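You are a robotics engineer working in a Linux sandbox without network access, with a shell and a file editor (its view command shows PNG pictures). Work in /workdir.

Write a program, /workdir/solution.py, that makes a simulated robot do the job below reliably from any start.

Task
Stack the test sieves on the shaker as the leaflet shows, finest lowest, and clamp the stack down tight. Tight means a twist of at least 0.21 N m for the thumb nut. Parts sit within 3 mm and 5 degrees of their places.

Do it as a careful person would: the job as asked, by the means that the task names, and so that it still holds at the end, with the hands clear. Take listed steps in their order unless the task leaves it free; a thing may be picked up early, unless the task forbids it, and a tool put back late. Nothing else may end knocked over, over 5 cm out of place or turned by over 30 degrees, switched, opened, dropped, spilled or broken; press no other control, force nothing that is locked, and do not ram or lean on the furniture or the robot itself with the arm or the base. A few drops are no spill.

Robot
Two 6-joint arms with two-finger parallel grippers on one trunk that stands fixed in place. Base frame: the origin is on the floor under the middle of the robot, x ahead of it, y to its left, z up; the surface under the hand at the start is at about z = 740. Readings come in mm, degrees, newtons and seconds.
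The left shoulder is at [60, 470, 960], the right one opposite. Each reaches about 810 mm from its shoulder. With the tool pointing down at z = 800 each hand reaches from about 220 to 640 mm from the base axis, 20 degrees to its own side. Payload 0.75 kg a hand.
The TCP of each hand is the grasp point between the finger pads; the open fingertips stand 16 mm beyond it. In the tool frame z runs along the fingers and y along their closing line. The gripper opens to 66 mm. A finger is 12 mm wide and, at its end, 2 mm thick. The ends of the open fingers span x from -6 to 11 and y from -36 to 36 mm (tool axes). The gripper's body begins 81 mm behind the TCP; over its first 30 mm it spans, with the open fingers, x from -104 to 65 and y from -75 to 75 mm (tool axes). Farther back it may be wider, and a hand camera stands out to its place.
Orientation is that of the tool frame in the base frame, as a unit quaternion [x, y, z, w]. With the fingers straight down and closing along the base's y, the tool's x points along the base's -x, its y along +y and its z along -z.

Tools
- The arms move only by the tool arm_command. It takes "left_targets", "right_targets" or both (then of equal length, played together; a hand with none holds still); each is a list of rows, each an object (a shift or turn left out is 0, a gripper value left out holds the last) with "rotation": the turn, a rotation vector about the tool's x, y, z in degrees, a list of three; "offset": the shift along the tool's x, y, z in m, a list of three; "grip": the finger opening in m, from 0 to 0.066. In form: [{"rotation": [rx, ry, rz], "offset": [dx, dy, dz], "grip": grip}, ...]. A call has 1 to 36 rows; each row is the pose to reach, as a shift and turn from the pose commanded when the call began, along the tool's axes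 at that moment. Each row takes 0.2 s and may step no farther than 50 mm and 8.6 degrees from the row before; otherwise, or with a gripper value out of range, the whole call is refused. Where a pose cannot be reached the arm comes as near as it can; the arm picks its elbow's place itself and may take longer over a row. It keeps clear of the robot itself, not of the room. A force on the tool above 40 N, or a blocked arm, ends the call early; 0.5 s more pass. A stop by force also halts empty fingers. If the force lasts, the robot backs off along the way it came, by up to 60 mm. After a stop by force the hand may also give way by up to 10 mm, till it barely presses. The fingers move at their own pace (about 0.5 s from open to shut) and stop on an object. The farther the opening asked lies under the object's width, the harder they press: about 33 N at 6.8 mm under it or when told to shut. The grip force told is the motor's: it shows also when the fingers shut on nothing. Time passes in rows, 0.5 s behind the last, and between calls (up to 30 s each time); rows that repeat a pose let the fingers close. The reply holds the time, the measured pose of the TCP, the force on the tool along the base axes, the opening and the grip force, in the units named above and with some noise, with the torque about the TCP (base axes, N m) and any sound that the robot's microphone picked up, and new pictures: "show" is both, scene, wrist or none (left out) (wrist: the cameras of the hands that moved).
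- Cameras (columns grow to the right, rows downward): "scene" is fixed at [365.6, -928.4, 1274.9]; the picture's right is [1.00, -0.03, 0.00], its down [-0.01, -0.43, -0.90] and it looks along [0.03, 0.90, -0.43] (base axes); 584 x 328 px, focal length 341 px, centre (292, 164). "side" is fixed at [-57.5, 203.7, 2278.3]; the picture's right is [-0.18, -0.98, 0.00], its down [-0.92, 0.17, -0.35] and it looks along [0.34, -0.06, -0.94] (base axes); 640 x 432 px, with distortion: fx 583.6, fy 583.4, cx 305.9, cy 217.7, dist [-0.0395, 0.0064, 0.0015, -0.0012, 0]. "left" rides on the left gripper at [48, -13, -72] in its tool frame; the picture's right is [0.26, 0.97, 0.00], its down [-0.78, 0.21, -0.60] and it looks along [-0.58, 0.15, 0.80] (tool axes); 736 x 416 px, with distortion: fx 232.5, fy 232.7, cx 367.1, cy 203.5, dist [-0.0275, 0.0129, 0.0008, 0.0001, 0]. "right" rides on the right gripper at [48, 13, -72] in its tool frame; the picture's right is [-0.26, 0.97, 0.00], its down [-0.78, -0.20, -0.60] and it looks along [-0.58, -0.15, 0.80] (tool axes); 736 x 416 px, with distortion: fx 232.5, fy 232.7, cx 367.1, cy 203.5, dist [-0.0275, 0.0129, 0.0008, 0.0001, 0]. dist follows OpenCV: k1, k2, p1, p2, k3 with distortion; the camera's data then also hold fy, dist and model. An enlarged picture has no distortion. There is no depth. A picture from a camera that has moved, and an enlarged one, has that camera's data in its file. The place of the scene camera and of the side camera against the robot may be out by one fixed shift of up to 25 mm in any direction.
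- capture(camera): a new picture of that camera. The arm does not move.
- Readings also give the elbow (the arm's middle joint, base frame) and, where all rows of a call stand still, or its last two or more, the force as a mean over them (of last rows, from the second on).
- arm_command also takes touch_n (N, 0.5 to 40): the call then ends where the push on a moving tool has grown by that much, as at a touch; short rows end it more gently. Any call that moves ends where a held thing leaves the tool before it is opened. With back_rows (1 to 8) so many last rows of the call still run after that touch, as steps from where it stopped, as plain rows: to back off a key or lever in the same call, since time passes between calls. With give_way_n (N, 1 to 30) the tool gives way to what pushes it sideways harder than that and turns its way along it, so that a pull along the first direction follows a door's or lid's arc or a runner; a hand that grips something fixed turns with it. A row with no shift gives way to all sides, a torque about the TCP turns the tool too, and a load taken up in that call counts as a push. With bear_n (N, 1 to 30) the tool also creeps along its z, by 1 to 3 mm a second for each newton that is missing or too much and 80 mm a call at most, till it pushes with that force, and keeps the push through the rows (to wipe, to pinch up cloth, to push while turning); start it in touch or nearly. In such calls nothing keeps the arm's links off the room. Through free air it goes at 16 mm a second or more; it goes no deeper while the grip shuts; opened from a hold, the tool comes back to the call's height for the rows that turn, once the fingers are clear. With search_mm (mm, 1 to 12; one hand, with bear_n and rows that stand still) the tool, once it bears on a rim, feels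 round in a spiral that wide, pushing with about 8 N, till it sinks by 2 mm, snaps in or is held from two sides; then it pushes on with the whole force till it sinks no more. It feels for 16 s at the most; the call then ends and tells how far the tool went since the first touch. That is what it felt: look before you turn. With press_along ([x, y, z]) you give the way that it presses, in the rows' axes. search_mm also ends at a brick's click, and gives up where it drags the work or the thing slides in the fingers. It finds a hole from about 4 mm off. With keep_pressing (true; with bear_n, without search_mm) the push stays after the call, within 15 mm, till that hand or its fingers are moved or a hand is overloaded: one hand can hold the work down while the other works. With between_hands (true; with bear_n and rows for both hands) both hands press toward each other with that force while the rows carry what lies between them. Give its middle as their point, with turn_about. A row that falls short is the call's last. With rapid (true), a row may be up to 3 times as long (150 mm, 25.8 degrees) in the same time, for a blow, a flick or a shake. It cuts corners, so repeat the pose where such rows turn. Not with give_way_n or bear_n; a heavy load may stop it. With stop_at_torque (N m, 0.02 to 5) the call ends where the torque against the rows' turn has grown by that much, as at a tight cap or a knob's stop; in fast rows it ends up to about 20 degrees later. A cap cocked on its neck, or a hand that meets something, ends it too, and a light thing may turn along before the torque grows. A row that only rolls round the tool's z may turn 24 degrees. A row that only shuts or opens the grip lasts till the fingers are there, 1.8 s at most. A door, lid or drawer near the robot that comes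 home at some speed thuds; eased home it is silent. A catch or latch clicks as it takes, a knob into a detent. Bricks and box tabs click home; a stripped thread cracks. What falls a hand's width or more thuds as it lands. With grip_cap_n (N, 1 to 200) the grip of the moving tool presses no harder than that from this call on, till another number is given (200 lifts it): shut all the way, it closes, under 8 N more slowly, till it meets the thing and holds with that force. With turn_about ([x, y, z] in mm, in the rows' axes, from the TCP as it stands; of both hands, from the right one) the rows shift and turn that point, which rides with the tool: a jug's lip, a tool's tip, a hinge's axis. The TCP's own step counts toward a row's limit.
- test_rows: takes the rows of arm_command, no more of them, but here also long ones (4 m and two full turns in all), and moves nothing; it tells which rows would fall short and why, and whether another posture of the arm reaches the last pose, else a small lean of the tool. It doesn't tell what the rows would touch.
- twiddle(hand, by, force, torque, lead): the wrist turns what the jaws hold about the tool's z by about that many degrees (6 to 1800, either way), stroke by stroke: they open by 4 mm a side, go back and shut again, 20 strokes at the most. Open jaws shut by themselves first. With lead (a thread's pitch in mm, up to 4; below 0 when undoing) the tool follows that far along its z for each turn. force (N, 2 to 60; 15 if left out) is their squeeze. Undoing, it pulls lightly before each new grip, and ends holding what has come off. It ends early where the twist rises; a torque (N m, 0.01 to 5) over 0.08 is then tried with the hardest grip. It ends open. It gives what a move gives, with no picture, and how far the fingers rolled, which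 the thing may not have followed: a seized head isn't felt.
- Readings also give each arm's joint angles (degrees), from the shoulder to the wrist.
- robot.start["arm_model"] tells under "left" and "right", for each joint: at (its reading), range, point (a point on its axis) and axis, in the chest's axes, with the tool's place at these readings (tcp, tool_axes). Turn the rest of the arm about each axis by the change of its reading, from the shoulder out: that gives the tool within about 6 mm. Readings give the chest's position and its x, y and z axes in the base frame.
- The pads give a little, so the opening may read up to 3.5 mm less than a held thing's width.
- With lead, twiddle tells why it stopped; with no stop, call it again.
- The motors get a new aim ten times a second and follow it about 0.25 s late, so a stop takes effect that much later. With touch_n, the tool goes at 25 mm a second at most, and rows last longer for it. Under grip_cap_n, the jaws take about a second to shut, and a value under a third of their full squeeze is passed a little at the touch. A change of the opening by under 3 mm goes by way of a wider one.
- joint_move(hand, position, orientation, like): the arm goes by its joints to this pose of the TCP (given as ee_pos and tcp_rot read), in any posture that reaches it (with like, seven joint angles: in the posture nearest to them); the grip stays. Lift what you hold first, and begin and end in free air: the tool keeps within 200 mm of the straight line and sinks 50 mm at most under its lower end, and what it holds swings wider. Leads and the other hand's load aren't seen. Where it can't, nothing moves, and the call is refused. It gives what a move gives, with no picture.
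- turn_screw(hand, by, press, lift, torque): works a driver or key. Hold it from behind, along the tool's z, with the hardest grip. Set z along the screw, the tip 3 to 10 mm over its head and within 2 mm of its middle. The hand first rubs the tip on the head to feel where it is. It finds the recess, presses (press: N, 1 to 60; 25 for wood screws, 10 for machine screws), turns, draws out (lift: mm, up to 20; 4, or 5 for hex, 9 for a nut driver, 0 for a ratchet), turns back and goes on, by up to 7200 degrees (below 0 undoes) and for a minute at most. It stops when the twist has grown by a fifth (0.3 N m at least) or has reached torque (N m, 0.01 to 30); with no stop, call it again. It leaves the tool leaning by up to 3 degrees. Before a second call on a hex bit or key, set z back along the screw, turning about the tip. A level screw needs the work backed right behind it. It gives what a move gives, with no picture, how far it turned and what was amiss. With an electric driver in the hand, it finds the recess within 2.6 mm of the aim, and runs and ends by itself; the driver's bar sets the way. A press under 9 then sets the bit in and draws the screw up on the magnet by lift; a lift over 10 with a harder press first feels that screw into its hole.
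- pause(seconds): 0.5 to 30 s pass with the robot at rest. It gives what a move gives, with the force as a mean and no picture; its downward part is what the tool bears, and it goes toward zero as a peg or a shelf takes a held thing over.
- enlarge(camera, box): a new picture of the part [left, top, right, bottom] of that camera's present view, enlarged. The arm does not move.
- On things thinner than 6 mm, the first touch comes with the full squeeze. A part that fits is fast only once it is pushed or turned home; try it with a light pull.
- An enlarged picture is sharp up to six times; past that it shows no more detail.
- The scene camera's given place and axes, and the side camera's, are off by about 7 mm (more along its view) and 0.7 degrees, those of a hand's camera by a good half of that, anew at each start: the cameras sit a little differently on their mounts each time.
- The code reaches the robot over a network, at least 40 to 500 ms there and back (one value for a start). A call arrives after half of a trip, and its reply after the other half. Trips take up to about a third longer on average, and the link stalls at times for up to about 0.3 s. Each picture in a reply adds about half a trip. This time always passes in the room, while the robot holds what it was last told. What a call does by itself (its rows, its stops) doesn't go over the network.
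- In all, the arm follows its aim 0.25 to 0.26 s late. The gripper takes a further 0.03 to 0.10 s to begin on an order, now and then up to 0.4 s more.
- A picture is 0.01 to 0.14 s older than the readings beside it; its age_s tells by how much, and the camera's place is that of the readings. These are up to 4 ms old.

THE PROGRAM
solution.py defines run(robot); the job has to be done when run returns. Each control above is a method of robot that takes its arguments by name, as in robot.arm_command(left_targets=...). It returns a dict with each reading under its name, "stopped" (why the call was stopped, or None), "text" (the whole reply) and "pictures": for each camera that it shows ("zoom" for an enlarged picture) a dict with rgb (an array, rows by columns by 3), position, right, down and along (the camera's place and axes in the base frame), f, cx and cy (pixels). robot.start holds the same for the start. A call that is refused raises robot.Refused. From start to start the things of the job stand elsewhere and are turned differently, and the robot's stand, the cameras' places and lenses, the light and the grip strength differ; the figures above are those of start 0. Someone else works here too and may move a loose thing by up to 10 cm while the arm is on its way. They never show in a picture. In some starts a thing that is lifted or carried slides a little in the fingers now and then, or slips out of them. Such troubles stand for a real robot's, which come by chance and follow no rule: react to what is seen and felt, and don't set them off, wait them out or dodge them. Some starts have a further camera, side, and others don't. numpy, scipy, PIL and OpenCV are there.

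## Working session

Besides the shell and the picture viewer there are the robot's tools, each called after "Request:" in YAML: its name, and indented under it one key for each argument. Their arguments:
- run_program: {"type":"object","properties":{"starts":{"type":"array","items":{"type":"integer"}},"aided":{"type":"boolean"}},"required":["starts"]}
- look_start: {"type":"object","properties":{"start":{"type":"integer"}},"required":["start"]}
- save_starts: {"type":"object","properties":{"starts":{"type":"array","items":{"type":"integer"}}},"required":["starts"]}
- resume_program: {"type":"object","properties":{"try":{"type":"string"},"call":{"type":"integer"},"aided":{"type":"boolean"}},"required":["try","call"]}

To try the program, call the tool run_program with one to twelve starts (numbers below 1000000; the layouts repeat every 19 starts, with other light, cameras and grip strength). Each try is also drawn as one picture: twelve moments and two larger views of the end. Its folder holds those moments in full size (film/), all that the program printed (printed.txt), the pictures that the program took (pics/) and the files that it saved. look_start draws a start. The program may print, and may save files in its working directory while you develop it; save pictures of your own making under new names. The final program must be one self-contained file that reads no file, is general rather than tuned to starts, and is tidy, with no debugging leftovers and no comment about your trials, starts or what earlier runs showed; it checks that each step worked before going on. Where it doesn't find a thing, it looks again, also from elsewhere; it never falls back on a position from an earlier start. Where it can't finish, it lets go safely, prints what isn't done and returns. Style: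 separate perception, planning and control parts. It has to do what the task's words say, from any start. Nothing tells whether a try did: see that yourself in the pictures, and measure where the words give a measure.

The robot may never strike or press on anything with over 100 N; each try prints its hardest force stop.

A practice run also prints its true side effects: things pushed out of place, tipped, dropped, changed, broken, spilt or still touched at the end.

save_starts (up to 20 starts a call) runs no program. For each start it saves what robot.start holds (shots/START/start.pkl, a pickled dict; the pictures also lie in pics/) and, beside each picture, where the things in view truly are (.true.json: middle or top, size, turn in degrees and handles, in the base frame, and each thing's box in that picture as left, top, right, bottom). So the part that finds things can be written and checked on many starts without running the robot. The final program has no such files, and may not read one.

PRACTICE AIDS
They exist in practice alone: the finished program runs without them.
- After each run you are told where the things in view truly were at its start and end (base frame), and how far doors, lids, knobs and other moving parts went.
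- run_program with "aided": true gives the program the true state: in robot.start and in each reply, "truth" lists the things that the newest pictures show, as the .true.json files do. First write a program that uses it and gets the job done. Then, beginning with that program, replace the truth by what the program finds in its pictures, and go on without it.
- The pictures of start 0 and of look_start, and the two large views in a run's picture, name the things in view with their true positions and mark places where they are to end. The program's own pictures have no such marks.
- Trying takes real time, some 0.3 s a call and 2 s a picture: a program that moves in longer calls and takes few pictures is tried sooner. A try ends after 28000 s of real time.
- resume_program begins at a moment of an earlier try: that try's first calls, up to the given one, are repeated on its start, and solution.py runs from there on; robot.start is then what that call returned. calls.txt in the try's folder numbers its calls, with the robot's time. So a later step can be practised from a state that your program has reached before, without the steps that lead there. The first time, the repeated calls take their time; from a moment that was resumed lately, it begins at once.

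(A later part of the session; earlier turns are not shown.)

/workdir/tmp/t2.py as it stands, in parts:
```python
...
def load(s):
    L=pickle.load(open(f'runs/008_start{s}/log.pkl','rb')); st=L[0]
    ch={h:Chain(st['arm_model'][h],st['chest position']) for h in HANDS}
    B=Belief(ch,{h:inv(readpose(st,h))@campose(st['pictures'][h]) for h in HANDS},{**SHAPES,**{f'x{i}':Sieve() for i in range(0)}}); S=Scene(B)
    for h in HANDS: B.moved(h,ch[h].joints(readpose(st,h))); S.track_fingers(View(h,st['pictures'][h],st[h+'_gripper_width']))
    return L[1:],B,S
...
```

```bash
cd /workdir && cat src/e_scene.py src/f_plan.py
```

```text
RINGS = ("pan", "purple", "blue", "green", "yellow", "orange", "red", "black")
HUES = {"purple": 268, "blue": 214, "green": 135, "yellow": 47, "orange": 24, "red": 2}
NUTS = ("first nut", "second nut")
SHAPES = {"shaker": Shaker(), "pan": Pan(), **{name: Sieve() for name in RINGS[1:]},
          "cover": Cover(), "yoke": Yoke(), **{name: Nut() for name in NUTS}}


class Scene:
    """Finds the things in pictures and keeps the belief about them up to date."""
    CORNER, CELLS, CELL = np.array([200.0, -680.0]), (330, 760), 2.0
    ON_TABLE = (40, 40, 0.1, 0.1, 0.1, 4)

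    def __init__(self, belief):
        self.belief, self.bodies = belief, belief.bodies

    def screens(self, view, body=None):
        camera = self.belief.camera(view.hand)
        found = [(other.shape.solids, inv(self.belief.place(other)) @ camera, -1.0)
                 for other in self.belief.known() if other is not body]
        return found + [(Fingers(view.opening).solids, self.belief.mount(view.hand), 1.0)]

    def match(self, view, body, within=None):
        """Fits a body in a picture; within says how many mm off its line of sight it may lie."""
        pose, motion = self.belief.sight(view.hand, body)
        cov = motion @ self.belief.cov @ motion.T
        if within:
            ray = inv(pose)[:3, 3] / norm(pose[:3, 3])
            across = np.c_[np.eye(3) - np.outer(ray, ray), np.zeros((3, 3))]
            cov = cov - cov @ across.T @ np.linalg.solve(across @ cov @ across.T + within ** 2 * np.eye(3), across @ cov)
        return Match(view, body.shape, pose, cov, [] if body.slot is None else self.screens(view, body))

    def track(self, view, body, support=0.6, share=0.25):
        match = self.match(view, body)
        found = match.support >= support and match.share >= share
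        if found:
            self.belief.absorb(view.hand, body, match)
            body.quality = max(body.quality, match.score * match.share)
        return found

    def track_fingers(self, view):
        fingers = Body("fingers", Fingers(view.opening), None)
        fingers.pose, fingers.holder = np.eye(4), view.hand
        return self.track(view, fingers, 0.8)

    def shown(self, view, body):
        """The share of a body's outline that a picture should show."""
        points = carry(self.belief.sight(view.hand, body)[0], body.shape.stencil[::4, :3])
        return (view.contains(points) & unscreened(points, self.screens(view, body))).mean()

    def candidates(self, view, shape, count):
        """The places on the table where the shape's outline best fits the picture, as seen from above."""
        top = TABLE_Z + shape.height
        cells = np.stack(np.indices(self.CELLS), -1) * self.CELL + self.CORNER
        points = carry(inv(self.belief.camera(view.hand)),
                       np.dstack([cells, np.full(self.CELLS, top + shape.stencil[0, 2])]))
        valid = cv2.erode(view.contains(points).astype(np.uint8), np.ones((5, 5)))
        field = cv2.GaussianBlur(edge_field(sample(view.tone, view.project(points))) * valid[..., None], (0, 0), 1.0)
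        half = int(shape.radius / self.CELL) + 2
        yaws = np.arange(0, shape.period, 4 * DEG) if shape.period else [0.0]
        best, best_yaw = np.zeros(self.CELLS), np.zeros(self.CELLS)
        for yaw in yaws:
            spots = np.rint(carry(turn_z(yaw), shape.stencil[:, :3])[:, :2] / self.CELL).astype(int) + half
            along = carry(turn_z(yaw), shape.stencil[:, 3:])
            kernel = np.zeros((2 * half + 1, 2 * half + 1, 2), np.float32)
            np.add.at(kernel, tuple(spots.T), doubled(along[:, :2] * (1, -1)) / len(spots))
            fit = sum(cv2.filter2D(field[..., i], -1, kernel[..., i], borderType=cv2.BORDER_CONSTANT) for i in (0, 1))
            best_yaw[fit > best] = yaw
            best = np.maximum(best, fit)
        peaks = np.argwhere((best == maximum_filter(best, 15)) & (best > 0.3))
        peaks = sorted(map(tuple, peaks), key=lambda cell: -best[cell])
        poses = [upright(*cells[cell], top, best_yaw[cell]) for cell in peaks]
        return [pose for pose in poses if not self.taken(pose, shape)][:count]

    def taken(self, pose, shape):
        """Whether a known thing stands where this one would."""
        girth = shape.half_width if isinstance(shape, Yoke) else min(shape.radius, 60)
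        points = pose[None, :3, 3] + np.array([[0, 0, 0], [0, 0, -8], [0, 0, -16]])
        return any(distance_to(solid, carry(inv(other.pose), points)).min() < 0.6 * girth
                   for other in self.belief.known() if other.holder is None for solid in other.shape.solids)

    def colours(self, view, match, points):
        """The colours at these points of a matched body, over the colour of the table around it."""
        eye, shape = inv(match.pose)[:3, 3], match.shape
        around = np.vstack([circle(shape.radius + gap, -shape.height, 40) for gap in (14, 24)])[:, :3]
        around = around[~hidden_by(shape.solids[0], around, eye, 3)]
        found = []
        for group in (points, around):
            group = carry(match.pose, group)
            group = group[view.contains(group, 1) & unscreened(group, match.screens)]
            if not len(group):
                return np.zeros((1, 3))
            found.append(sample(view.rgb, view.project(group)[None])[0].astype(float))
        table = found[1][found[1].sum(1) >= np.median(found[1].sum(1))]
        return found[0] / np.maximum(np.median(table, 0), 1)

    def paint(self, view, match):
        """Hue, saturation and lightness of a matched body."""
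        eye, shape = inv(match.pose)[:3, 3], match.shape
        if isinstance(shape, Sieve):
            spots = np.vstack([circle(37.25, 0, 40), facing(circle(shape.radius, -9, 60), eye),
                               seen_into(circle(shape.bore, -8, 60), eye, shape.bore - 0.5)])
        elif isinstance(shape, Yoke):
            spots = outline(65, 6, 0, 5)
        else:
            spots = circle(0.7 * shape.radius, shape.stencil[0, 2], 40)
        colours = self.colours(view, match, spots[:, :3])
        chroma = np.ptp(colours, axis=1) / (colours.max(1) + 0.05)
        vivid = np.median(colours[chroma >= np.median(chroma)], 0)
        hue, saturation, _ = cv2.cvtColor(vivid.astype(np.float32)[None, None], cv2.COLOR_RGB2HSV)[0, 0]
        return hue, saturation, np.percentile(colours.mean(1), 30)

    def trial(self, view, name, pose):
        """Fits the named body at a candidate place, without changing the belief."""
        body = self.bodies[name]
        kept = body.pose, body.holder, self.belief.cov.copy()
        self.belief.assume(body, pose, self.ON_TABLE)
        match = self.match(view, body, 9 if isinstance(body.shape, (Sieve, Cover, Nut)) else 4)
        body.pose, body.holder, self.belief.cov = kept
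        return match

    def adopt(self, view, name, pose, match):
        body = self.bodies[name]
        self.belief.assume(body, pose, self.ON_TABLE)
        self.belief.absorb(view.hand, body, match)
        body.label_known, body.quality = False, match.score * match.share

    def find_shaker(self, view):
        for pose in self.candidates(view, SHAPES["shaker"], 3):
            pose = upright(*pose[:3, 3], wrap(heading(pose), math.pi))
            match = self.trial(view, "shaker", pose)
            if match.support > 0.8 and match.share > 0.3:
                self.adopt(view, "shaker", pose, match)
                return True
        return False

    def ring_name(self, view, match):
        hue, saturation, lightness = self.paint(view, match)
        if saturation > 0.28:
            return min(HUES, key=lambda name: abs(wrap(hue - HUES[name], 360)))
        return "black" if lightness < 0.29 else "pan"

    def clutter(self, view, match):
        """The share of a body's surroundings that is not plain table."""
        eye, shape = inv(match.pose)[:3, 3], match.shape
        around = np.vstack([circle(shape.radius + gap, -shape.height, 60) for gap in (10, 18)])[:, :3]
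        points = carry(match.pose, around[~hidden_by(shape.solids[0], around, eye, 6)])
        points = points[view.contains(points) & unscreened(points, match.screens)]
        return (norm(sample(view.field(1.0), view.project(points)[None]), axis=2) > 0.3).mean() if len(points) else 1.0

    def identify(self, view, kind, pose):
        """The name, pose and match of what lies at a candidate place, if it is one of the parts."""
        poses = {name: upright(*pose[:2, 3], TABLE_Z + SHAPES[name].height, heading(pose)) for name in SHAPES}
        match = self.trial(view, kind, poses[kind])
        if match.share < 0.6 or kind != "yoke" and self.clutter(view, match) > 0.45:
            return None
        name = kind
        if kind == "black" and match.score > 0.3:
            name = self.ring_name(view, match)
            if name == "pan":
                rivals = {rival: self.trial(view, rival, poses[rival]) for rival in ("pan", "cover")}
                name = max(rivals, key=lambda rival: rivals[rival].score)
                match = rivals[name]
        elif kind in NUTS:
            hue, saturation, lightness = self.paint(view, match)
            if not (25 < hue < 70 and saturation > 0.15 or lightness > 1.1 and match.score > 0.7):
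                return None
            name = next((nut for nut in NUTS if self.bodies[nut].pose is None), None)
        least = 0.48 if name in RINGS or name == "cover" else 0.6
        return (name, poses[name], match) if name and match.score > least else None

    def sweep(self, view):
        """Checks the parts that a picture should show on the table, and looks in it for the missing ones."""
        shaker = self.bodies["shaker"]
        if shaker.pose is None:
            if not self.find_shaker(view):
                return
        elif self.shown(view, shaker) > 0.3:
            self.track(view, shaker, 0.8, 0.2)
        eye = self.belief.camera(view.hand)[:2, 3]
        for body in sorted(self.belief.known(), key=lambda body: norm(body.pose[:2, 3] - eye)):
            if body is not shaker and not body.placed and not body.holder and self.shown(view, body) > 0.8:
                if not self.track(view, body, 0.65):
                    body.pose = None
        for kind, names in (("black", RINGS + ("cover",)), (NUTS[0], NUTS), ("yoke", ("yoke",))):
            if any(self.bodies[name].pose is None or self.bodies[name].quality < 0.5 for name in names):
                for pose in self.candidates(view, SHAPES[kind], len(names) + 3):
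                    found = not self.taken(pose, SHAPES[kind]) and self.identify(view, kind, pose)
                    if found and self.outdoes(self.bodies[found[0]], found[2]):
                        self.adopt(view, *found)

    @staticmethod
    def outdoes(body, match):
        return body.pose is None or not body.placed and not body.holder and match.score * match.share > body.quality + 0.05

    def read_label(self, view, body):
        """Turns a sieve's frame so that its x runs through the two labels."""
        pose = self.belief.sight(view.hand, body)[0]
        wall = circle(body.shape.radius, -9, 360)
        sight = inv(pose)[:3, 3] - wall[:, :3]
        points = carry(pose, wall[:, :3])
        seen = (sight[:, :2] * wall[:, :2]).sum(1) > 0.12 * body.shape.radius * norm(sight, axis=1)
        seen &= view.contains(points) & unscreened(points, self.screens(view, body))
        if seen.sum() < 90:
            return
        rows = np.stack([carry(pose @ shift(z=z), wall[seen, :3]) for z in np.linspace(-3.5, 3.5, 8)])
        colours = np.log(sample(view.rgb, view.project(rows)) + 5.0)
        white = (colours.min(2) - (0.8 * colours.max(2) if body.name in HUES else 0)).max(0)
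        angles, yaws = np.arctan2(wall[seen, 1], wall[seen, 0]), np.arange(180) * DEG
        masks = (abs(wrap(angles - yaws[:, None], math.pi)) < body.shape.label).astype(float)
        masks -= masks.mean(1, keepdims=True)
        white -= white.mean()
        fits = masks @ white / (norm(masks, axis=1) * norm(white) + 1e-9)
        self.dbg = fits.max(), white.std()
        if fits.max() > 0.7 and white.std() > 0.08:
            self.belief.respin(body, yaws[fits.argmax()])
            body.label_known = True


# ---------------------------------------------------------------- planning

def box_points(low, high, spacing):
    """Points on the faces of a box."""
    axes = [np.linspace(a, b, 2 + int((b - a) / spacing)) for a, b in zip(low, high)]
    points = np.stack(np.meshgrid(*axes), -1).reshape(-1, 3)
    return points[((points == low) | (points == high)).any(1)]


def gripper_points(opening):
    """Points on the gripper, in the tool frame."""
    points = [box_points((-30, -75, -105), (30, 75, -81), 9), box_points((-104, -22, -150), (-30, 22, -108), 9),
              box_points((40, -25, -92), (66, 25, -68), 9), box_points((-38, -45, -215), (38, 45, -105), 16)]
    for rise, side in itertools.product(np.arange(0, 95, 6.0), (-1, 1)):
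        y = sorted(side * (opening / 2 + np.array([0, Fingers.thickness + 0.47 * rise])))
        points.append(box_points((max(-30, Fingers.far - 0.38 * rise), y[0], Fingers.tip - rise),
                                 (min(30, Fingers.near + 0.33 * rise), y[1], Fingers.tip - rise), 9))
    return np.unique(np.vstack(points), axis=0)


class Grip:
    """A way to hold a part: which hand, how it leans, and its spin about the part's upright axis."""

    def __init__(self, hand, shape, twist, lean, spin):
        self.hand, self.shape, self.twist, self.lean, self.spin = hand, shape, twist, lean, spin

    def spun(self, spin):
        return Grip(self.hand, self.shape, self.twist, self.lean, spin)

    def tool(self, pose):
        """The tool's pose on a part at pose; the spin counts from the base's x."""
        return (pose @ turn_z(self.spin - heading(pose)) @ shift(*self.shape.pinch) @ tool_down(self.twist, self.lean)
                @ shift(-Fingers.middle, 0, 5 - Fingers.tip))


class Move:
    """One pick and place: the grip, the turn on the way, and the spot on the table if it is only a stopover."""

    def __init__(self, cost, grip, turn, spot=None):
        self.cost, self.grip, self.turn, self.spot = cost, grip, turn, spot


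class Planner:
    SPINS = np.arange(24) * 15 * DEG
    WIDE = 30.0

    def __init__(self, belief):
        self.belief, self.bodies = belief, belief.bodies
        self.clouds, self.backdrop = {}, []

    def fence(self):
        """The leaflet leans back behind the parts on the left: keeps the hands out of that space."""
        x, y = self.bodies["shaker"].pose[:2, 3]
        back = max([x + 70] + [body.pose[0, 3] + min(body.shape.radius, 40) for body in self.belief.known()
                               if body.pose[1, 3] > y + 60]) + 25 - x
        slope = 28 * DEG
        self.backdrop = [np.array([[-math.cos(slope), 0, math.sin(slope), back * math.cos(slope) + 45 * math.sin(slope)],
                                   [0, -1, 0, 40], [0, 0, 1, -225]])]

    def gap(self, points, skip=()):
        """How far these points stay from the things that stand about, up to WIDE."""
        least = self.WIDE
        for body in self.belief.known():
            if body.holder or body in skip:
                continue
            shaker = body.name == "shaker"
            local = carry(inv(body.pose), points[points[:, 2] < body.pose[2, 3] + (230 if shaker else 0) + 1.5 * self.WIDE])
            if shaker and len(local):
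                least = min([least] + [max(distance_to(solid, local).min(), 8.0) for solid in self.backdrop])
            local = local[(abs(local[:, :2]) < body.shape.radius + self.WIDE).all(1)]
            if len(local):
                least = min(least, *(distance_to(solid, local).min() for solid in body.shape.solids))
        return least

    def clearance(self, hand, q, opening, load=None, skip=(), table=False):
        """How far the hand, its forearm and its load stay from other things in this posture."""
        size = 4 * math.ceil(opening / 4)
        if size not in self.clouds:
            self.clouds[size] = gripper_points(size)
        tool, frames = self.belief.tool(hand, q), self.belief.chains[hand].frames(q)
        forearm = np.linspace(frames[2, :3, 3], frames[3, :3, 3], 24)
        side = 35 * frames[2, :3, 1]
        points = [carry(tool, self.clouds[size])] + [forearm + k * side - (0, 0, 40) for k in (-1, -0.5, 0, 0.5, 1)]
        if load:
            outline_ = load.shape.stencil[::3, :3]
            points += [carry(tool @ load.pose, outline_), carry(tool @ load.pose, outline_ * (1, 1, 0) - (0, 0, load.shape.height))]
        points = np.vstack(points)
        return min(self.gap(points, skip), points[:, 2].min() - TABLE_Z if table else self.WIDE)

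    def cost(self, hand, tool, opening, skip=(), rises=(0, 30), least=4.0):
        """What it costs to stand at this pose and straight above it; infinite where that cannot be done."""
        chain, total = self.belief.chains[hand], 0.0
        if norm(tool[:3, 3] - chain.hand * tool[:3, 2] - chain.shoulder) > chain.upper + chain.fore + 20:
            return math.inf
        postures = [self.belief.posture_for(hand, shift(z=rise) @ tool, 1) for rise in rises]
        if min(map(chain.room, postures)) < 7 * DEG:
            return math.inf
        for q in postures:
            gap = self.clearance(hand, q, opening, skip=skip)
            if gap < least:
                return math.inf
            total += (max(0, 20 - gap) / 10) ** 2 + (max(0, 22 * DEG - chain.room(q)) / (10 * DEG)) ** 2 + 0.03 * q[5] ** 2
        return total / len(rises)

    def grips(self, shape, spins):
        return [Grip(hand, shape, twist, lean * DEG, spin)
                for hand, twist, lean, spin in itertools.product(HANDS, shape.twists, shape.leans, spins)]

    def grip_cost(self, body, grip, pose, rises=(0, 30)):
        return self.cost(grip.hand, grip.tool(pose), grip.shape.opening, (body,), rises) + (grip.lean / (32 * DEG)) ** 2

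    def ranked(self, body, grips, pose, rises=(0, 30)):
        costs = [(self.grip_cost(body, grip, pose, rises), grip) for grip in grips]
        return sorted((pair for pair in costs if pair[0] < math.inf), key=lambda pair: pair[0])

    def spins_on(self, body, pose):
        return heading(pose) + (np.array([0, math.pi]) if body.shape.period else self.SPINS)

    def spins_for(self, body, start, end_spin, end):
        """The spins at which to take a part at start so that it comes to lie as end does."""
        if body.shape.period or body.label_known:
            return end_spin - heading(end) + heading(start) + np.array([0, math.pi])
        return self.SPINS[::2]

    def spots(self, body):
        """Free places on the table in front of and beside the shaker."""
        x, y = self.bodies["shaker"].pose[:2, 3]
        radius = min(body.shape.radius, 60)
        disc = np.vstack([circle(r, TABLE_Z + 8, 16)[:, :3] for r in (radius, radius / 2, 1)])
        found = []
        for dx, dy in itertools.product(range(-175, 30, 35), range(-315, 400, 45)):
            gap = self.gap(disc + (x + dx, y + dy, 0), (body,))
            if gap > 18:
                found.append((upright(x + dx, y + dy, TABLE_Z + body.shape.height), (self.WIDE - gap) / 12))
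        return found

    def move(self, body, seat, endings):
        """The next move toward the seat, where endings are the grips that work there, with their costs."""
        moves = []
        for cost, ending in endings[:40]:
            picks = self.ranked(body, map(ending.spun, self.spins_for(body, body.pose, ending.spin, seat)), body.pose)
            moves += [Move(cost + more, grip, ending.spin - grip.spin) for more, grip in picks[:1]]
        best = min(moves, key=lambda move: move.cost, default=None)
        if best and best.cost < endings[0][0] + 3.5:
            return best
        other = self.stopover(body, seat, endings) if endings else None
        if best and not (other and other.cost + 2.5 < best.cost):
            return best
        if other:
            return other
        raise Trouble(f"no way to bring the {body.name} to its place")

    def stopover(self, body, seat, endings):
        """A move to a place on the table from which the part can be taken to its seat."""
        picks = self.ranked(body, self.grips(body.shape, self.spins_on(body, body.pose)), body.pose)[:120:2]
        if not picks:
            return None
        end_cost, ending = endings[0]
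        shoulders = [self.belief.chains[hand].shoulder[:2] for hand in (ending.hand, picks[0][1].hand)]
        spots = sorted(self.spots(body), key=lambda spot: 30 * spot[1] + max(norm(spot[0][:2, 3] - s) for s in shoulders))
        best = None
        for tried, (spot, crowding) in enumerate(spots[:40]):
            if best and tried > 5:
                break
            for second_cost, second in self.ranked(body, map(ending.spun, self.SPINS), spot)[:8]:
                lie = spot @ turn_z(heading(seat) - ending.spin + second.spin)
                for pick_cost, grip in picks:
                    total = end_cost + crowding + second_cost + pick_cost
                    if best and total > best.cost:
                        break
                    for spin in self.spins_for(body, lie, grip.spin, body.pose):
                        cost = total + self.grip_cost(body, grip.spun(spin), spot)
                        if cost < (best.cost if best else math.inf):
                            best = Move(cost, grip, spin - grip.spin, spot)
        return best

    def viewpoint(self, hand, target, opening, skip=(), distances=(160, 220, 300), avoid=()):
        """A tool pose from which the free half of the picture shows the target from the side, and its cost."""
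        toward = target - self.belief.chains[hand].shoulder
        ahead, mount, best = math.atan2(toward[1], toward[0]), self.belief.mount(hand), (math.inf, None)
        for (far, distance), lean, swing in itertools.product(enumerate(distances), (22, 8, 36), (0, -30, 30, -60, 60)):
            effort = 0.8 * far + abs(lean - 22) / 25 + abs(swing) / 100
            if effort > best[0]:
                continue
            tool = tool_down(ahead + swing * DEG, lean * DEG)
            ray = (tool @ mount)[:3, :3] @ np.array([0, -0.32, 0.95])
            tool[:3, 3] = target - distance * ray - (tool @ mount)[:3, 3]
            eye = (tool @ mount)[:3, 3]
            if any(norm(eye - other) < 60 for other in avoid):
                continue
            sight = np.linspace(target - 45 * ray, eye, 30)
            effort += self.cost(hand, tool, opening, rises=(0,), least=18) + (self.WIDE - self.gap(sight, skip)) / 12
            best = min(best, (effort, tool), key=lambda pair: pair[0])
        return best

    def straight(self, hand, start, end):
        """Postures along the straight line between two tool poses, without the first."""
        step = to_step(inv(start) @ end)
        count = 1 + int(max(norm(step[:3]) / 15, norm(step[3:]) / (8 * DEG)))
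        return [self.belief.posture_for(hand, blend(start, end, (i + 1) / count)) for i in range(count)]

    def route(self, hand, goal, opening, load=None):
        """Postures that take the tool to goal well clear of everything, by way of one free pose near each end."""
        chain, start = self.belief.chains[hand], self.belief.tool(hand)
        end = self.belief.posture_for(hand, goal)
        if chain.room(end) < 2 * DEG:
            raise Trouble("a pose is out of reach")
        ends = [self.clearance(hand, q, opening, load, table=True) for q in (self.belief.postures[hand], end)]

        def risk(path, floor):
            if min(map(chain.room, path)) < min(2 * DEG, chain.room(self.belief.postures[hand]) - DEG):
                return math.inf
            gaps = np.array([self.clearance(hand, q, opening, load, table=True) for q in path])
            return math.inf if gaps.min() < floor else (np.maximum(0, 24 - gaps) ** 2).sum()

        def ways_out(pose, gap):
            inward = (chain.shoulder - pose[:3, 3]) * (1, 1, 0)
            inward /= norm(inward)
            high = max(0, 1045 - pose[2, 3])
            steps = [(0, 0, 40), (0, 0, 90), (-80, 0, 25), (-110, 0, 70), 50 * inward + (0, 0, 50), 130 * inward + (0, 0, 70),
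                     40 * inward + (0, 0, high), 130 * inward + (0, 0, high), (-110, 0, high)]
            found = [(0.0, [self.belief.posture_for(hand, pose)])]
            for step in steps:
                path = found[0][1] + self.straight(hand, pose, shift(*step) @ pose)
                found.append((norm(step) + risk(path[1:], min(gap - 1.5, 8)), path))
            return [way for way in found if way[0] < math.inf]

        def span(a, b):
            return norm((a - b) * (450, 400, 300, 150, 150, 60))

        options = sorted(((out + into + span(a[-1], b[-1]), a, b) for (out, a), (into, b)
                          in itertools.product(ways_out(start, ends[0]), ways_out(goal, ends[1]))), key=lambda way: way[0])
        best, best_path = math.inf, None
        for length, a, b in options:
            if length > best:
                break
            middle = list(np.linspace(a[-1], b[-1], 2 + int(span(a[-1], b[-1]) / 15))[1:])
            length += risk(middle, min(min(ends) - 1.5, 8))
            if length < best:
                best, best_path = length, a[1:] + middle + b[-2::-1]
        if best_path is None:
            raise Trouble("no free way for the arm")
        return best_path
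```

```bash
cd /workdir && cat src/g_control.py dev/build.py dev/lib.py dev/x2.py tmp/t2.py tmp/t4.py
```

```text
# ----------------------------------------------------------------- control

def read_tool(reply, hand):
    pose = shift(*reply[hand + "_ee_pos"])
    pose[:3, :3] = Rotation.from_quat(reply[hand + "_tcp_rot"]).as_matrix()
    return pose


def read_camera(picture):
    pose = shift(*picture["position"])
    pose[:3, :3] = Rotation.from_matrix(np.c_[picture["right"], picture["down"], picture["along"]]).as_matrix()
    return pose


class Arm:
    """Drives one arm. Friction lets each joint trail its aim by up to its slack, to either side of a sag."""
    SLACK = np.array([0.24, 0.55, 0.38, 0.22, 0.2, 0.3]) * DEG
    SCATTER = np.array([0.06, 0.09, 0.08, 0.11, 0.13, 0.12]) * DEG

    def __init__(self, robot, hand, belief):
        self.robot, self.hand, self.belief, self.chain = robot, hand, belief, belief.chains[hand]
        self.sag = np.array([0, -0.7, -0.5, 0, 0, 0]) * DEG
        self.read(robot.start)
        self.aim, self.aim_known = self.q + self.sag, False
        self.load = None

    def read(self, reply):
        self.q = self.chain.joints(read_tool(reply, self.hand))
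        self.opening = reply[self.hand + "_gripper_width"]
        self.wrench = np.r_[reply[self.hand + "_wrist_force"], reply[self.hand + "_ft_torque"]]
        self.belief.moved(self.hand, self.q)

    def tool(self):
        return self.belief.tool(self.hand)

    def reset_aim(self):
        """Rows count from an aim that is not told; a move to an absolute pose makes it known."""
        pose = self.chain.tool(self.aim)
        try:
            self.read(self.robot.joint_move(hand=self.hand, position=pose[:3, 3].tolist(),
                                            orientation=Rotation.from_matrix(pose[:3, :3]).as_quat().tolist()))
            self.aim_known = True
        except self.robot.Refused:
            pass

    def play(self, aims, grip=None, **options):
        """Takes the aim through these postures, a row each."""
        queue, rows = list(aims), []
        start = last = self.chain.tool(self.aim)
        previous = self.aim
        while queue:
            pose = self.chain.tool(queue[0])
            step, total = to_step(inv(last) @ pose), to_step(inv(start) @ pose)
            if norm(step[:3]) > 48 or norm(step[3:]) > 8.3 * DEG:
                queue.insert(0, (previous + queue[0]) / 2)
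                continue
            rows.append({"offset": (total[:3] / 1000).tolist(), "rotation": (total[3:] / DEG).tolist()})
            if grip is not None:
                rows[-1]["grip"] = grip / 1000
            previous, last = queue.pop(0), pose
            if not queue or len(rows) == 36 or norm(total[3:]) > 150 * DEG:
                reply = self.robot.arm_command(**{self.hand + "_targets": rows}, **options)
                self.read(reply)
                self.aim, start, rows = np.array(previous), last, []
                if reply["stopped"]:
                    self.aim, self.aim_known = self.q + self.sag, False
                    raise Trouble(f"the {self.hand} arm stopped: {reply['stopped']}")

    def grip(self, opening, **options):
        self.play([self.aim], opening, **options)

    def spaced(self, path, stride, swing):
        """Postures along a path from the present one, one a row, eased in and out."""
        path = np.array([self.q, *path])
        fine = np.vstack([path[:1]] + [np.linspace(a, b, 2 + int(abs(b - a).max() / (2 * DEG)))[1:]
                                       for a, b in zip(path, path[1:])])
        tools = [self.chain.tool(q) for q in fine]
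        steps = np.array([to_step(inv(a) @ b) for a, b in zip(tools, tools[1:])])
        time = np.r_[0, np.cumsum(np.maximum(norm(steps[:, :3], axis=1) / stride, norm(steps[:, 3:], axis=1) / swing) + 1e-9)]
        count = math.ceil(time[-1] + 1) if time[-1] > 0.5 else 1
        speed = np.minimum(1, np.minimum(np.arange(count) + 1, count - np.arange(count)) / 2)
        marks = np.cumsum(speed) / speed.sum() * time[-1]
        return np.array([np.interp(marks, time, column) for column in fine.T]).T

    def follow(self, path, stride=32.0, swing=7 * DEG, grip=None, free=True, **options):
        """Follows postures, leading each joint by its friction. In free air it learns the sag on the way."""
        before, previous, aims = self.q, self.q, []
        side = np.clip((self.aim - self.q - self.sag) / self.SLACK, -1, 1)
        for q in self.spaced(path, stride, swing):
            going = abs(q - previous) > 0.03 * DEG
            side = np.where(going, np.sign(q - previous), side)
            previous = np.where(going, q, previous)
            aims.append(q + self.sag + side * self.SLACK)
        self.play(aims, grip, **options)
        if free:
            lag, went = self.aim - self.q, (abs(self.q - before) > 0.12 * DEG) & (abs(side) == 1)
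            self.sag = np.where(went, self.sag + 0.7 * (lag - side * self.SLACK - self.sag),
                                np.clip(self.sag, lag - self.SLACK, lag + self.SLACK))

    def miss(self, goal, spot):
        """The shift of a spot that rides with the tool, and the turn, that are left to the goal; base axes."""
        tool = self.tool()
        return np.r_[carry(goal, spot) - carry(tool, spot), to_step(goal @ inv(tool))[3:]]

    def settle(self, goal, spot, across, height, angle, tries=8):
        """Corrects until the spot is within these bounds of its goal, moving only the joints that are worth it."""
        weights = 1 / np.array([across, across, height, angle, angle, 1.5 * angle])
        for tried in range(tries + 1):
            miss = self.miss(goal, spot) * weights
            if max(norm(miss[:2]), abs(miss[2]), norm(miss[3:5]), abs(miss[5])) < 1:
                return True
            if tried == tries:
                return False
            motion = adjoint(shift(*-carry(self.tool(), spot))) @ self.chain.twists(self.chain.frames(self.q)) * weights[:, None]
            side, options = (self.aim - self.q - self.sag) / self.SLACK, []
            for chosen in itertools.islice(itertools.product((0, 1), repeat=6), 1, None):
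                used = motion * chosen
                step = np.linalg.solve(used.T @ used + np.eye(6) / (6 * DEG) ** 2, used.T @ miss)
                scatter = self.SCATTER * (1.5 - 0.5 * side * np.sign(step)) * norm(used, axis=0)
                options.append((norm(miss - used @ step) ** 2 + 0.5 * norm(scatter) ** 2, step))
            self.follow([self.q + min(options, key=lambda option: option[0])[1]])


"""build.py [extra.py]: joins the modules, and a development tail, into solution.py"""
import sys,glob
s=''.join(open(f).read() for f in sorted(glob.glob('/workdir/src/*.py'))).rstrip()+'\n'
for f in sys.argv[1:]: s+='\n\n'+open('/workdir/dev/'+f).read()
open('/workdir/solution.py','w').write(s); compile(s,'s','exec'); print(len(s.splitlines()),'lines')
"""loads the source modules into one namespace for offline work"""
import glob,pickle,json,sys
def source(upto='z'):
    return ''.join(open(f).read() for f in sorted(glob.glob('/workdir/src/*.py')) if f.split('/')[-1][0]<=upto)
exec(compile(source(),'src','exec'),globals())
np.set_printoptions(precision=2,suppress=True,linewidth=200)
def campose(p):
    T=np.eye(4); T[:3,:3]=Rotation.from_matrix(np.c_[p['right'],p['down'],p['along']]).as_matrix(); T[:3,3]=p['position']; return T
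def readpose(r,h):
    T=np.eye(4); T[:3,:3]=Rotation.from_quat(r[h+'_tcp_rot']).as_matrix(); T[:3,3]=r[h+'_ee_pos']; return T
def truth(s):
    T={}
    for f in glob.glob(f'/workdir/shots/{s%19}/pics/*.true.json'):
        for t in json.load(open(f))['things']: T[(t['name'],tuple(t['centre']))]=t
    return list(T.values())
def overlay(view,items,sc=1,gamma=.7):
    im=cv2.resize(((view.rgb[:,:,::-1]/255.)**gamma*255).astype(np.uint8),None,fx=sc,fy=sc,interpolation=cv2.INTER_CUBIC)
    for P,col in items:
        for u in (view.project(P)+.5)*sc-.5:
            if abs(u).max()<1e4:
                x,y=int(round(u[0])),int(round(u[1]))
                if sc>1: cv2.circle(im,(x,y),1,col,-1)
                else: cv2.rectangle(im,(x,y),(x+1,y),col,-1)
    return im
def sheet(L,n,name='/workdir/tmp/a.png'):
    h=max(i.shape[0] for i in L); w=max(i.shape[1] for i in L)
    L=[cv2.copyMakeBorder(i,0,h-i.shape[0],0,w-i.shape[1],0) for i in L]
    while len(L)%n: L.append(L[0]*0)
    cv2.imwrite(name,np.vstack([np.hstack(L[i:i+n]) for i in range(0,len(L),n)]))
import pickle
def run(robot):
    log=[robot.start]; last=[robot.start]
    def jm(h,T):
        last[0]=robot.joint_move(hand=h,position=T[:3,3].tolist(),orientation=Rotation.from_matrix(T[:3,:3]).as_quat().tolist())
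    def keep(h,r,key):
        p=dict(r['pictures'][key]); p['hand']=h; p['read']={k:v for k,v in last[0].items() if k not in('pictures','text')}; log.append(p)
    robot.arm_command(left_targets=[{'grip':0.004}],right_targets=[{'grip':0.004}])
    jm('right',shift(335,-290,1060)@tool_down(15*DEG))
    for h,y in(('left',110),('left',480),('right',-290)):
        yaw=(-15 if h=='left' else 15)*DEG
        for x,z,l in((335,1060,0),(440,1050,10)):
            jm(h,shift(x,y,z)@tool_down(yaw,l*DEG))
            if l==0 and y!=480: keep(h,robot.capture(camera=h),h)
            keep(h,robot.enlarge(camera=h,box=[160,0,576,235]),'zoom')
    pickle.dump(log,open('log.pkl','wb'))
import sys; sys.path.insert(0,'dev')
from lib import *
import time
NAMES=list(RINGS)+['cover','yoke']+list(NUTS)
def load(s):
    L=pickle.load(open(f'runs/008_start{s}/log.pkl','rb')); st=L[0]
    ch={h:Chain(st['arm_model'][h],st['chest position']) for h in HANDS}
    B=Belief(ch,{h:inv(readpose(st,h))@campose(st['pictures'][h]) for h in HANDS},{**SHAPES,**{f'x{i}':Sieve() for i in range(0)}}); S=Scene(B)
    for h in HANDS: B.moved(h,ch[h].joints(readpose(st,h))); S.track_fingers(View(h,st['pictures'][h],st[h+'_gripper_width']))
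    return L[1:],B,S
def view(B,p):
    h=p['hand']; B.moved(h,B.chains[h].joints(readpose(p['read'],h))); return View(h,p,p['read'][h+'_gripper_width'])
if __name__=='__main__':
  ims=[]
  for s in map(int,sys.argv[1:]):
    L,B,S=load(s); T=truth(s); TP=np.array([t['centre'][:2] for t in T])
    for i in (1,):
        v=view(B,L[i]); it=[]
        for nm,n in(('shaker',2),('blue',5),('cover',2),('yoke',2),('first nut',4)):
            b=B.bodies[nm]; t=time.time(); C=S.candidates(v,b.shape,n); t=time.time()-t
            for c in C:
                B.assume(b,c,S.ON_TABLE); m=S.match(v,b,3); b.pose=None
                print(s,i,nm,'%.1fs'%t,c[:2,3],'sc %.2f sup %.2f sh %.2f'%(m.score,m.support,m.share),np.array(S.paint(v,m)))
                it.append((carry(m.pose,m._visible(m.pose)[:,:3]),(0,0,255) if m.support>.7 else (255,0,0)))
        ims.append(overlay(v,it))
  sheet(ims,2)
import sys; sys.path.insert(0,'tmp')
from t2 import *
def compare(B,T):
    got=[(B.bodies[n],t) for n,t in zip(NAMES[:10],T) if B.bodies[n].pose is not None]
    a=np.array([b.pose[:2,3] for b,t in got]); b=np.array([t['centre'][:2] for b,t in got])
    M=cv2.estimateAffinePartial2D(a,b,method=cv2.LMEDS)[0]; TP=np.array([t['centre'][:2] for t in T]); out=[]
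    for i,n in enumerate(NAMES):
        b=B.bodies[n]
        if b.pose is None: out.append('MISS '+n); continue
        d=norm(TP-(M[:,:2]@b.pose[:2,3]+M[:,2]),axis=1); e=d[i] if i<10 else d[10:].min(); out.append('%.1f'%e if e<6 else 'BAD %s %.0f'%(n,e))
    return ' '.join(out),math.atan2(M[1,0],M[0,0])
if __name__=='__main__':
  for s in map(int,sys.argv[1:]):
    L,B,S=load(s); T=list(json.load(open(f'tmp/truth{s%19}.json'))); t=time.time(); lab=[]
    for i in (2,1,4,3,7,6):
        v=view(B,L[i]); S.sweep(v)
        for n,tr in zip(RINGS[1:],T[1:]):
            b=B.bodies[n]
            if b.pose is not None and S.shown(v,b)>.8:
                b.label_known=False; S.dbg=None; S.read_label(v,b)
                if S.dbg: lab.append('%d(%.2f,%.2f)'%(wrap(heading(b.pose)/DEG-tr['yaw']-90,180),*S.dbg) if b.label_known else '-(%.2f,%.2f)'%S.dbg)
    print(s,'%.0fs'%(time.time()-t),*compare(B,T)); print('    ',*lab)
```

View /workdir/start0/pics/000_scene.png

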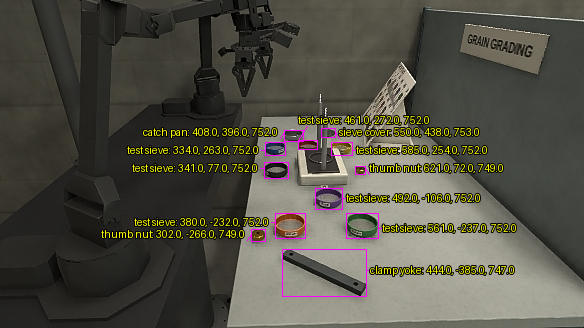

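```bash
cd /workdir && export OMP_NUM_THREADS=1 && (python tmp/t4.py 19 20 21 22 23 > tmp/o1 2>&1 & python tmp/t4.py 24 25 26 27 28 > tmp/o2 2>&1; wait; cat tmp/o1 tmp/o2); ls runs runs/008_start19; cat tmp/truth0.json
```

```text
19 11s 0.2 0.6 0.2 1.0 0.3 0.8 0.3 0.8 0.2 0.8 0.6 1.2 0.009353335238630975
     0(0.91,0.16) -2(0.94,0.21) 0(0.86,0.23) 0(0.83,0.23) 0(0.81,0.33) 1(0.75,0.19) 0(0.88,0.17) 0(0.87,0.16)
20 10s 0.8 0.4 0.3 0.1 0.6 0.5 0.3 MISS black 0.2 0.5 0.5 0.5 -0.00958751254769031
     -1(0.90,0.33) 0(0.86,0.15) 1(0.89,0.31) -1(0.77,0.36) -(0.59,0.17) -(0.67,0.13) -2(0.90,0.14) -3(0.86,0.10)
21 10s 0.7 0.2 0.6 0.5 0.6 0.6 1.2 0.5 0.9 0.4 1.0 0.3 0.006620239258151865
     -3(0.86,0.23) -(0.65,0.03) -2(0.73,0.23) -3(0.81,0.22) -1(0.92,0.14) 1(0.90,0.15) -(0.63,0.18) 0(0.90,0.62)
22 11s 0.4 0.5 0.2 MISS green 0.1 0.0 0.3 1.8 0.1 0.3 1.1 0.2 -0.0026054389064376726
     -3(0.85,0.29) -3(0.90,0.52) 0(0.83,0.15) 0(0.86,0.43) 0(0.77,0.32) 1(0.79,0.38) -1(0.88,0.11) -(0.65,0.13)
23 11s 0.6 0.5 0.6 0.5 0.2 0.5 0.4 0.7 0.4 0.6 1.0 0.2 -0.0019918017036310914
     0(0.82,0.36) -(0.62,0.10) 2(0.81,0.21) 1(0.79,0.33) 1(0.72,0.26) -1(0.71,0.35) 0(0.87,0.16) 0(0.92,0.21)
24 6s 0.2 0.4 0.4 0.9 0.2 0.4 0.7 0.9 0.8 0.8 0.3 0.4 0.0053640212796453824
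     -1(0.88,0.30) -1(0.91,0.33) -(0.65,0.25) 0(0.74,0.14) -1(0.81,0.20) 0(0.84,0.51) 0(0.90,0.19)
25 11s 0.7 0.4 0.5 0.4 0.3 0.6 0.4 1.2 0.7 0.5 0.9 1.8 -0.002667554954170586
     4(0.84,0.17) -1(0.84,0.20) 1(0.90,0.19) -(0.68,0.16) 1(0.75,0.21) -(0.57,0.07)
26 10s 0.6 0.2 0.4 1.7 0.6 2.0 0.1 1.1 0.6 0.2 1.0 1.2 -0.005609070418505018
     -(0.64,0.22) -(0.50,0.03) 0(0.89,0.14) 0(0.77,0.27) 0(0.85,0.26) 1(0.74,0.39)
27 12s 0.5 0.3 0.5 0.8 0.4 1.1 0.3 0.8 0.7 0.5 1.4 1.3 -0.004317868989707788
     0(0.72,0.18) -(0.69,0.12) 0(0.86,0.30) 0(0.83,0.30) -41(0.79,0.09) 0(0.75,0.28) 1(0.77,0.11)
28 11s 0.6 0.8 1.0 2.5 0.1 2.5 0.2 2.7 1.2 1.0 0.9 0.8 0.004721028857499196
     0(0.82,0.27) 1(0.81,0.45) -6(0.75,0.11) 0(0.81,0.22) -(0.55,0.16) -(0.64,0.08) 0(0.87,0.19)
runs:
002_start0
003_start0
004_start0
005_start0
005_start16
006_start0
007_start0
008_start19
008_start20
008_start21
008_start22
008_start23
008_start24
008_start25
008_start26
008_start27
008_start28

runs/008_start19:
calls.txt
film
film.png
log.pkl
pics
printed.txt
solution.py
[{"name": "catch pan", "centre": [408.0, 396.0, 752.0], "size": [77.0, 77.0, 24.0], "yaw": 129.0, "tilt": 0, "foot_top_z": [740.0, 764.0], "box": [188, 249, 218, 279]}, {"name": "test sieve", "centre": [492.0, -106.0, 752.0], "size": [77.0, 77.0, 24.0], "yaw": -23.0, "tilt": 0, "foot_top_z": [740.0, 764.0], "box": [366, 190, 394, 218]}, {"name": "test sieve", "centre": [334.0, 263.0, 752.0], "size": [77.0, 77.0, 24.0], "yaw": -137.0, "tilt": 0, "foot_top_z": [740.0, 764.0], "box": [249, 275, 272, 297]}, {"name": "test sieve", "centre": [561.0, -237.0, 752.0], "size": [77.0, 77.0, 24.0], "yaw": 145.0, "tilt": 0, "foot_top_z": [740.0, 764.0], "box": [406, 160, 434, 188]}, {"name": "test sieve", "centre": [585.0, 254.0, 752.0], "size": [77.0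, 77.0, 24.0], "yaw": -15.0, "tilt": 0, "foot_top_z": [740.0, 764.0], "box": [233, 181, 261, 208]}, {"name": "test sieve", "centre": [380.0, -232.0, 752.0], "size": [77.0, 77.0, 24.0], "yaw": 4.0, "tilt": 0, "foot_top_z": [740.0, 764.0], "box": [427, 242, 445, 249]}, {"name": "test sieve", "centre": [461.0, 272.0, 752.0], "size": [77.0, 77.0, 24.0], "yaw": -30.0, "tilt": 0, "foot_top_z": [740.0, 764.0], "box": [232, 223, 261, 252]}, {"name": "test sieve", "centre": [341.0, 77.0, 752.0], "size": [77.0, 77.0, 24.0], "yaw": -62.0, "tilt": 0, "foot_top_z": [740.0, 764.0], "box": [311, 252, 340, 282]}, {"name": "sieve cover", "centre": [550.0, 438.0, 753.0], "size": [77.0, 77.0, 27.0], "yaw": 21.0, "tilt": 0, "foot_top_z": [740.0, 767.0], "box": [169, 205, 197, 231]}, {"name": "clamp yoke", "centre": [444.0, -385.0, 747.0], "size": [190.0, 24.0, 14.0], "yaw": 144.0, "tilt": 0, "foot_top_z": [740.0, 754.0], "box": [473, 174, 496, 217]}, {"name": "thumb nut", "centre": [621.0, 72.0, 749.0], "size": [32.0, 32.0, 18.0], "yaw": -150.0, "tilt": 0, "foot_top_z": [740.0, 758.0], "box": [303, 167, 314, 179]}, {"name": "thumb nut", "centre": [302.0, -266.0, 749.0], "size": [32.0, 32.0, 18.0], "yaw": -118.0, "tilt": 0, "foot_top_z": [740.0, 758.0], "box": [446, 253, 459, 266]}]
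```

```bash
cd /workdir && python - <<'E'
import pickle
L=pickle.load(open('runs/008_start19/log.pkl','rb'))
p=L[2]; print({k:(v if k not in('rgb','read') else None) for k,v in p.items()}, p['rgb'].shape); print(p['read'])
print(L[0]['arm_model']['left'])
print(L[0]['text'][:600])
E
cat runs/008_start19/calls.txt | head -8; ls runs/008_start19/pics | head; ls runs/00[2-7]*/pics | head -40
```

```text
{'position': array([ 285.4,  110.7, 1125.5]), 'right': array([-0.007 ,  0.9998,  0.022 ]), 'down': array([ 0.8113, -0.0072,  0.5845]), 'along': array([ 0.5846,  0.0221, -0.811 ]), 'f': 405.1, 'cx': 366.4, 'cy': 360.2, 'age_s': 0.022, 'rgb': None, 'hand': 'left', 'read': None} (416, 736, 3)
{'stopped': None, 'time': 3.8, 'left_ee_pos': [334.5, 113.5, 1051.4], 'left_tcp_rot': [0.124, 0.992, 0.009, -0.009], 'left_wrist_force': [-6.5, 8.4, -3.6], 'left_ft_torque': [0.03, -0.1, 0.11], 'left_gripper_width': 4.1, 'left_grasp_force': 0.0, 'left_joint angles': [52.4, 19.6, 0.0, 65.0, 0.1, 96.9, 38.0], 'left_elbow': [156.7, 346.0, 1223.0], 'right_ee_pos': [334.8, -288.8, 1052.7], 'right_tcp_rot': [-0.129, 0.992, -0.004, -0.012], 'right_wrist_force': [5.2, 4.3, 2.2], 'right_ft_torque': [-0.06, 0.07, -0.1], 'right_gripper_width': 3.5, 'right_grasp_force': 0.2, 'right_joint angles': [33.3, -4.7, 0.0, 96.9, 0.1, 89.3, 18.5], 'right_elbow': [86.6, -448.4, 1263.2], 'chest position': [0.0, 0.0, 960.1], 'chest axes': [[1.0, 0.0, 0.0], [0.0, 1.0, 0.0], [0.0, 0.0, 1.0]]}
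{'at': [50.04, 6.46, 0.0, 81.01, 0.04, 93.76, 49.81], 'range': [[-175.0, 175.0], [-104.0, 70.0], [0.0, 0.0], [2.0, 178.0], [-175.0, 175.0], [-105.0, 126.0], [-175.0, 175.0]], 'point': [[60.0, 470.0, -48.0], [60.0, 470.0, 0.0], [60.0, 470.0, 0.0], [119.7, 398.8, 291.4], [248.0, 245.6, 300.2], [312.2, 169.0, 304.6], [310.6, 170.7, 199.9]], 'axis': [[0.0, 0.0, -1.0], [0.7665, 0.6422, 0.0], [0.0, 0.0, 0.0], [0.7665, 0.6422, 0.0], [-0.6416, 0.7658, -0.0441], [0.7666, 0.6422, -0.0007], [0.0144, -0.016, 0.9998]], 'slides': [False, False, False, False, False, False, False], 'tcp': [309.3, 172.2, 104.9], 'tool_axes': [[-0.9999, 0.0032, 0.0137], [0.0034, 0.9999, 0.016], [-0.0136, 0.016, -0.9998]]}
time: 0.0
left_ee_pos: [309.3, 172.1, 1065.1]
left_tcp_rot: [0.002, 1.0, 0.008, -0.007]
left_wrist_force: [0.4, 0.5, -1.4]
left_ft_torque: [-0.01, 0.0, -0.04]
left_gripper_width: 66.2
left_grasp_force: 0.1
left_joint angles: [50.0, 6.5, 0.0, 81.0, 0.0, 93.8, 49.8]
left_elbow: [120.8, 400.4, 1252.9]
right_ee_pos: [268.8, -106.4, 1064.6]
right_tcp_rot: [-0.002, 1.0, -0.01, -0.005]
right_wrist_force: [-0.4, -0.4, -0.4]
right_ft_torque: [-0.01, 0.01, -0.03]
right_gripper_width: 65.6
right_grasp_force: 0.0
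right_joint angles: [60.1, 12.8, 0.0, 72.5, 0.0, 96.0, 59.9]
right_elbow: [120.1, -363.7, 123
1 1.2 s arm_command
2 2.6 s joint_move
3 3.8 s joint_move
4 3.9 s capture
5 4.1 s enlarge
6 5.2 s joint_move
7 5.4 s enlarge
8 7.4 s joint_move
000_left.json
000_left.png
000_right.json
000_right.png
000_scene.json
000_scene.png
000_side.json
000_side.png
004_left.json
004_left.png
runs/002_start0/pics:
000_left.json
000_left.png
000_right.json
000_right.png
000_scene.json
000_scene.png
000_side.json
000_side.png
001_zoom.json
001_zoom.png
002_zoom.json
002_zoom.png
003_zoom.json
003_zoom.png
004_zoom.json
004_zoom.png
005_zoom.json
005_zoom.png
006_zoom.json
006_zoom.png
007_zoom.json
007_zoom.png

runs/003_start0/pics:
000_left.json
000_left.png
000_right.json
000_right.png
000_scene.json
000_scene.png
000_side.json
000_side.png
006_zoom.json
006_zoom.png
007_zoom.json
007_zoom.png
008_right.json
008_right.png
013_zoom.json
```

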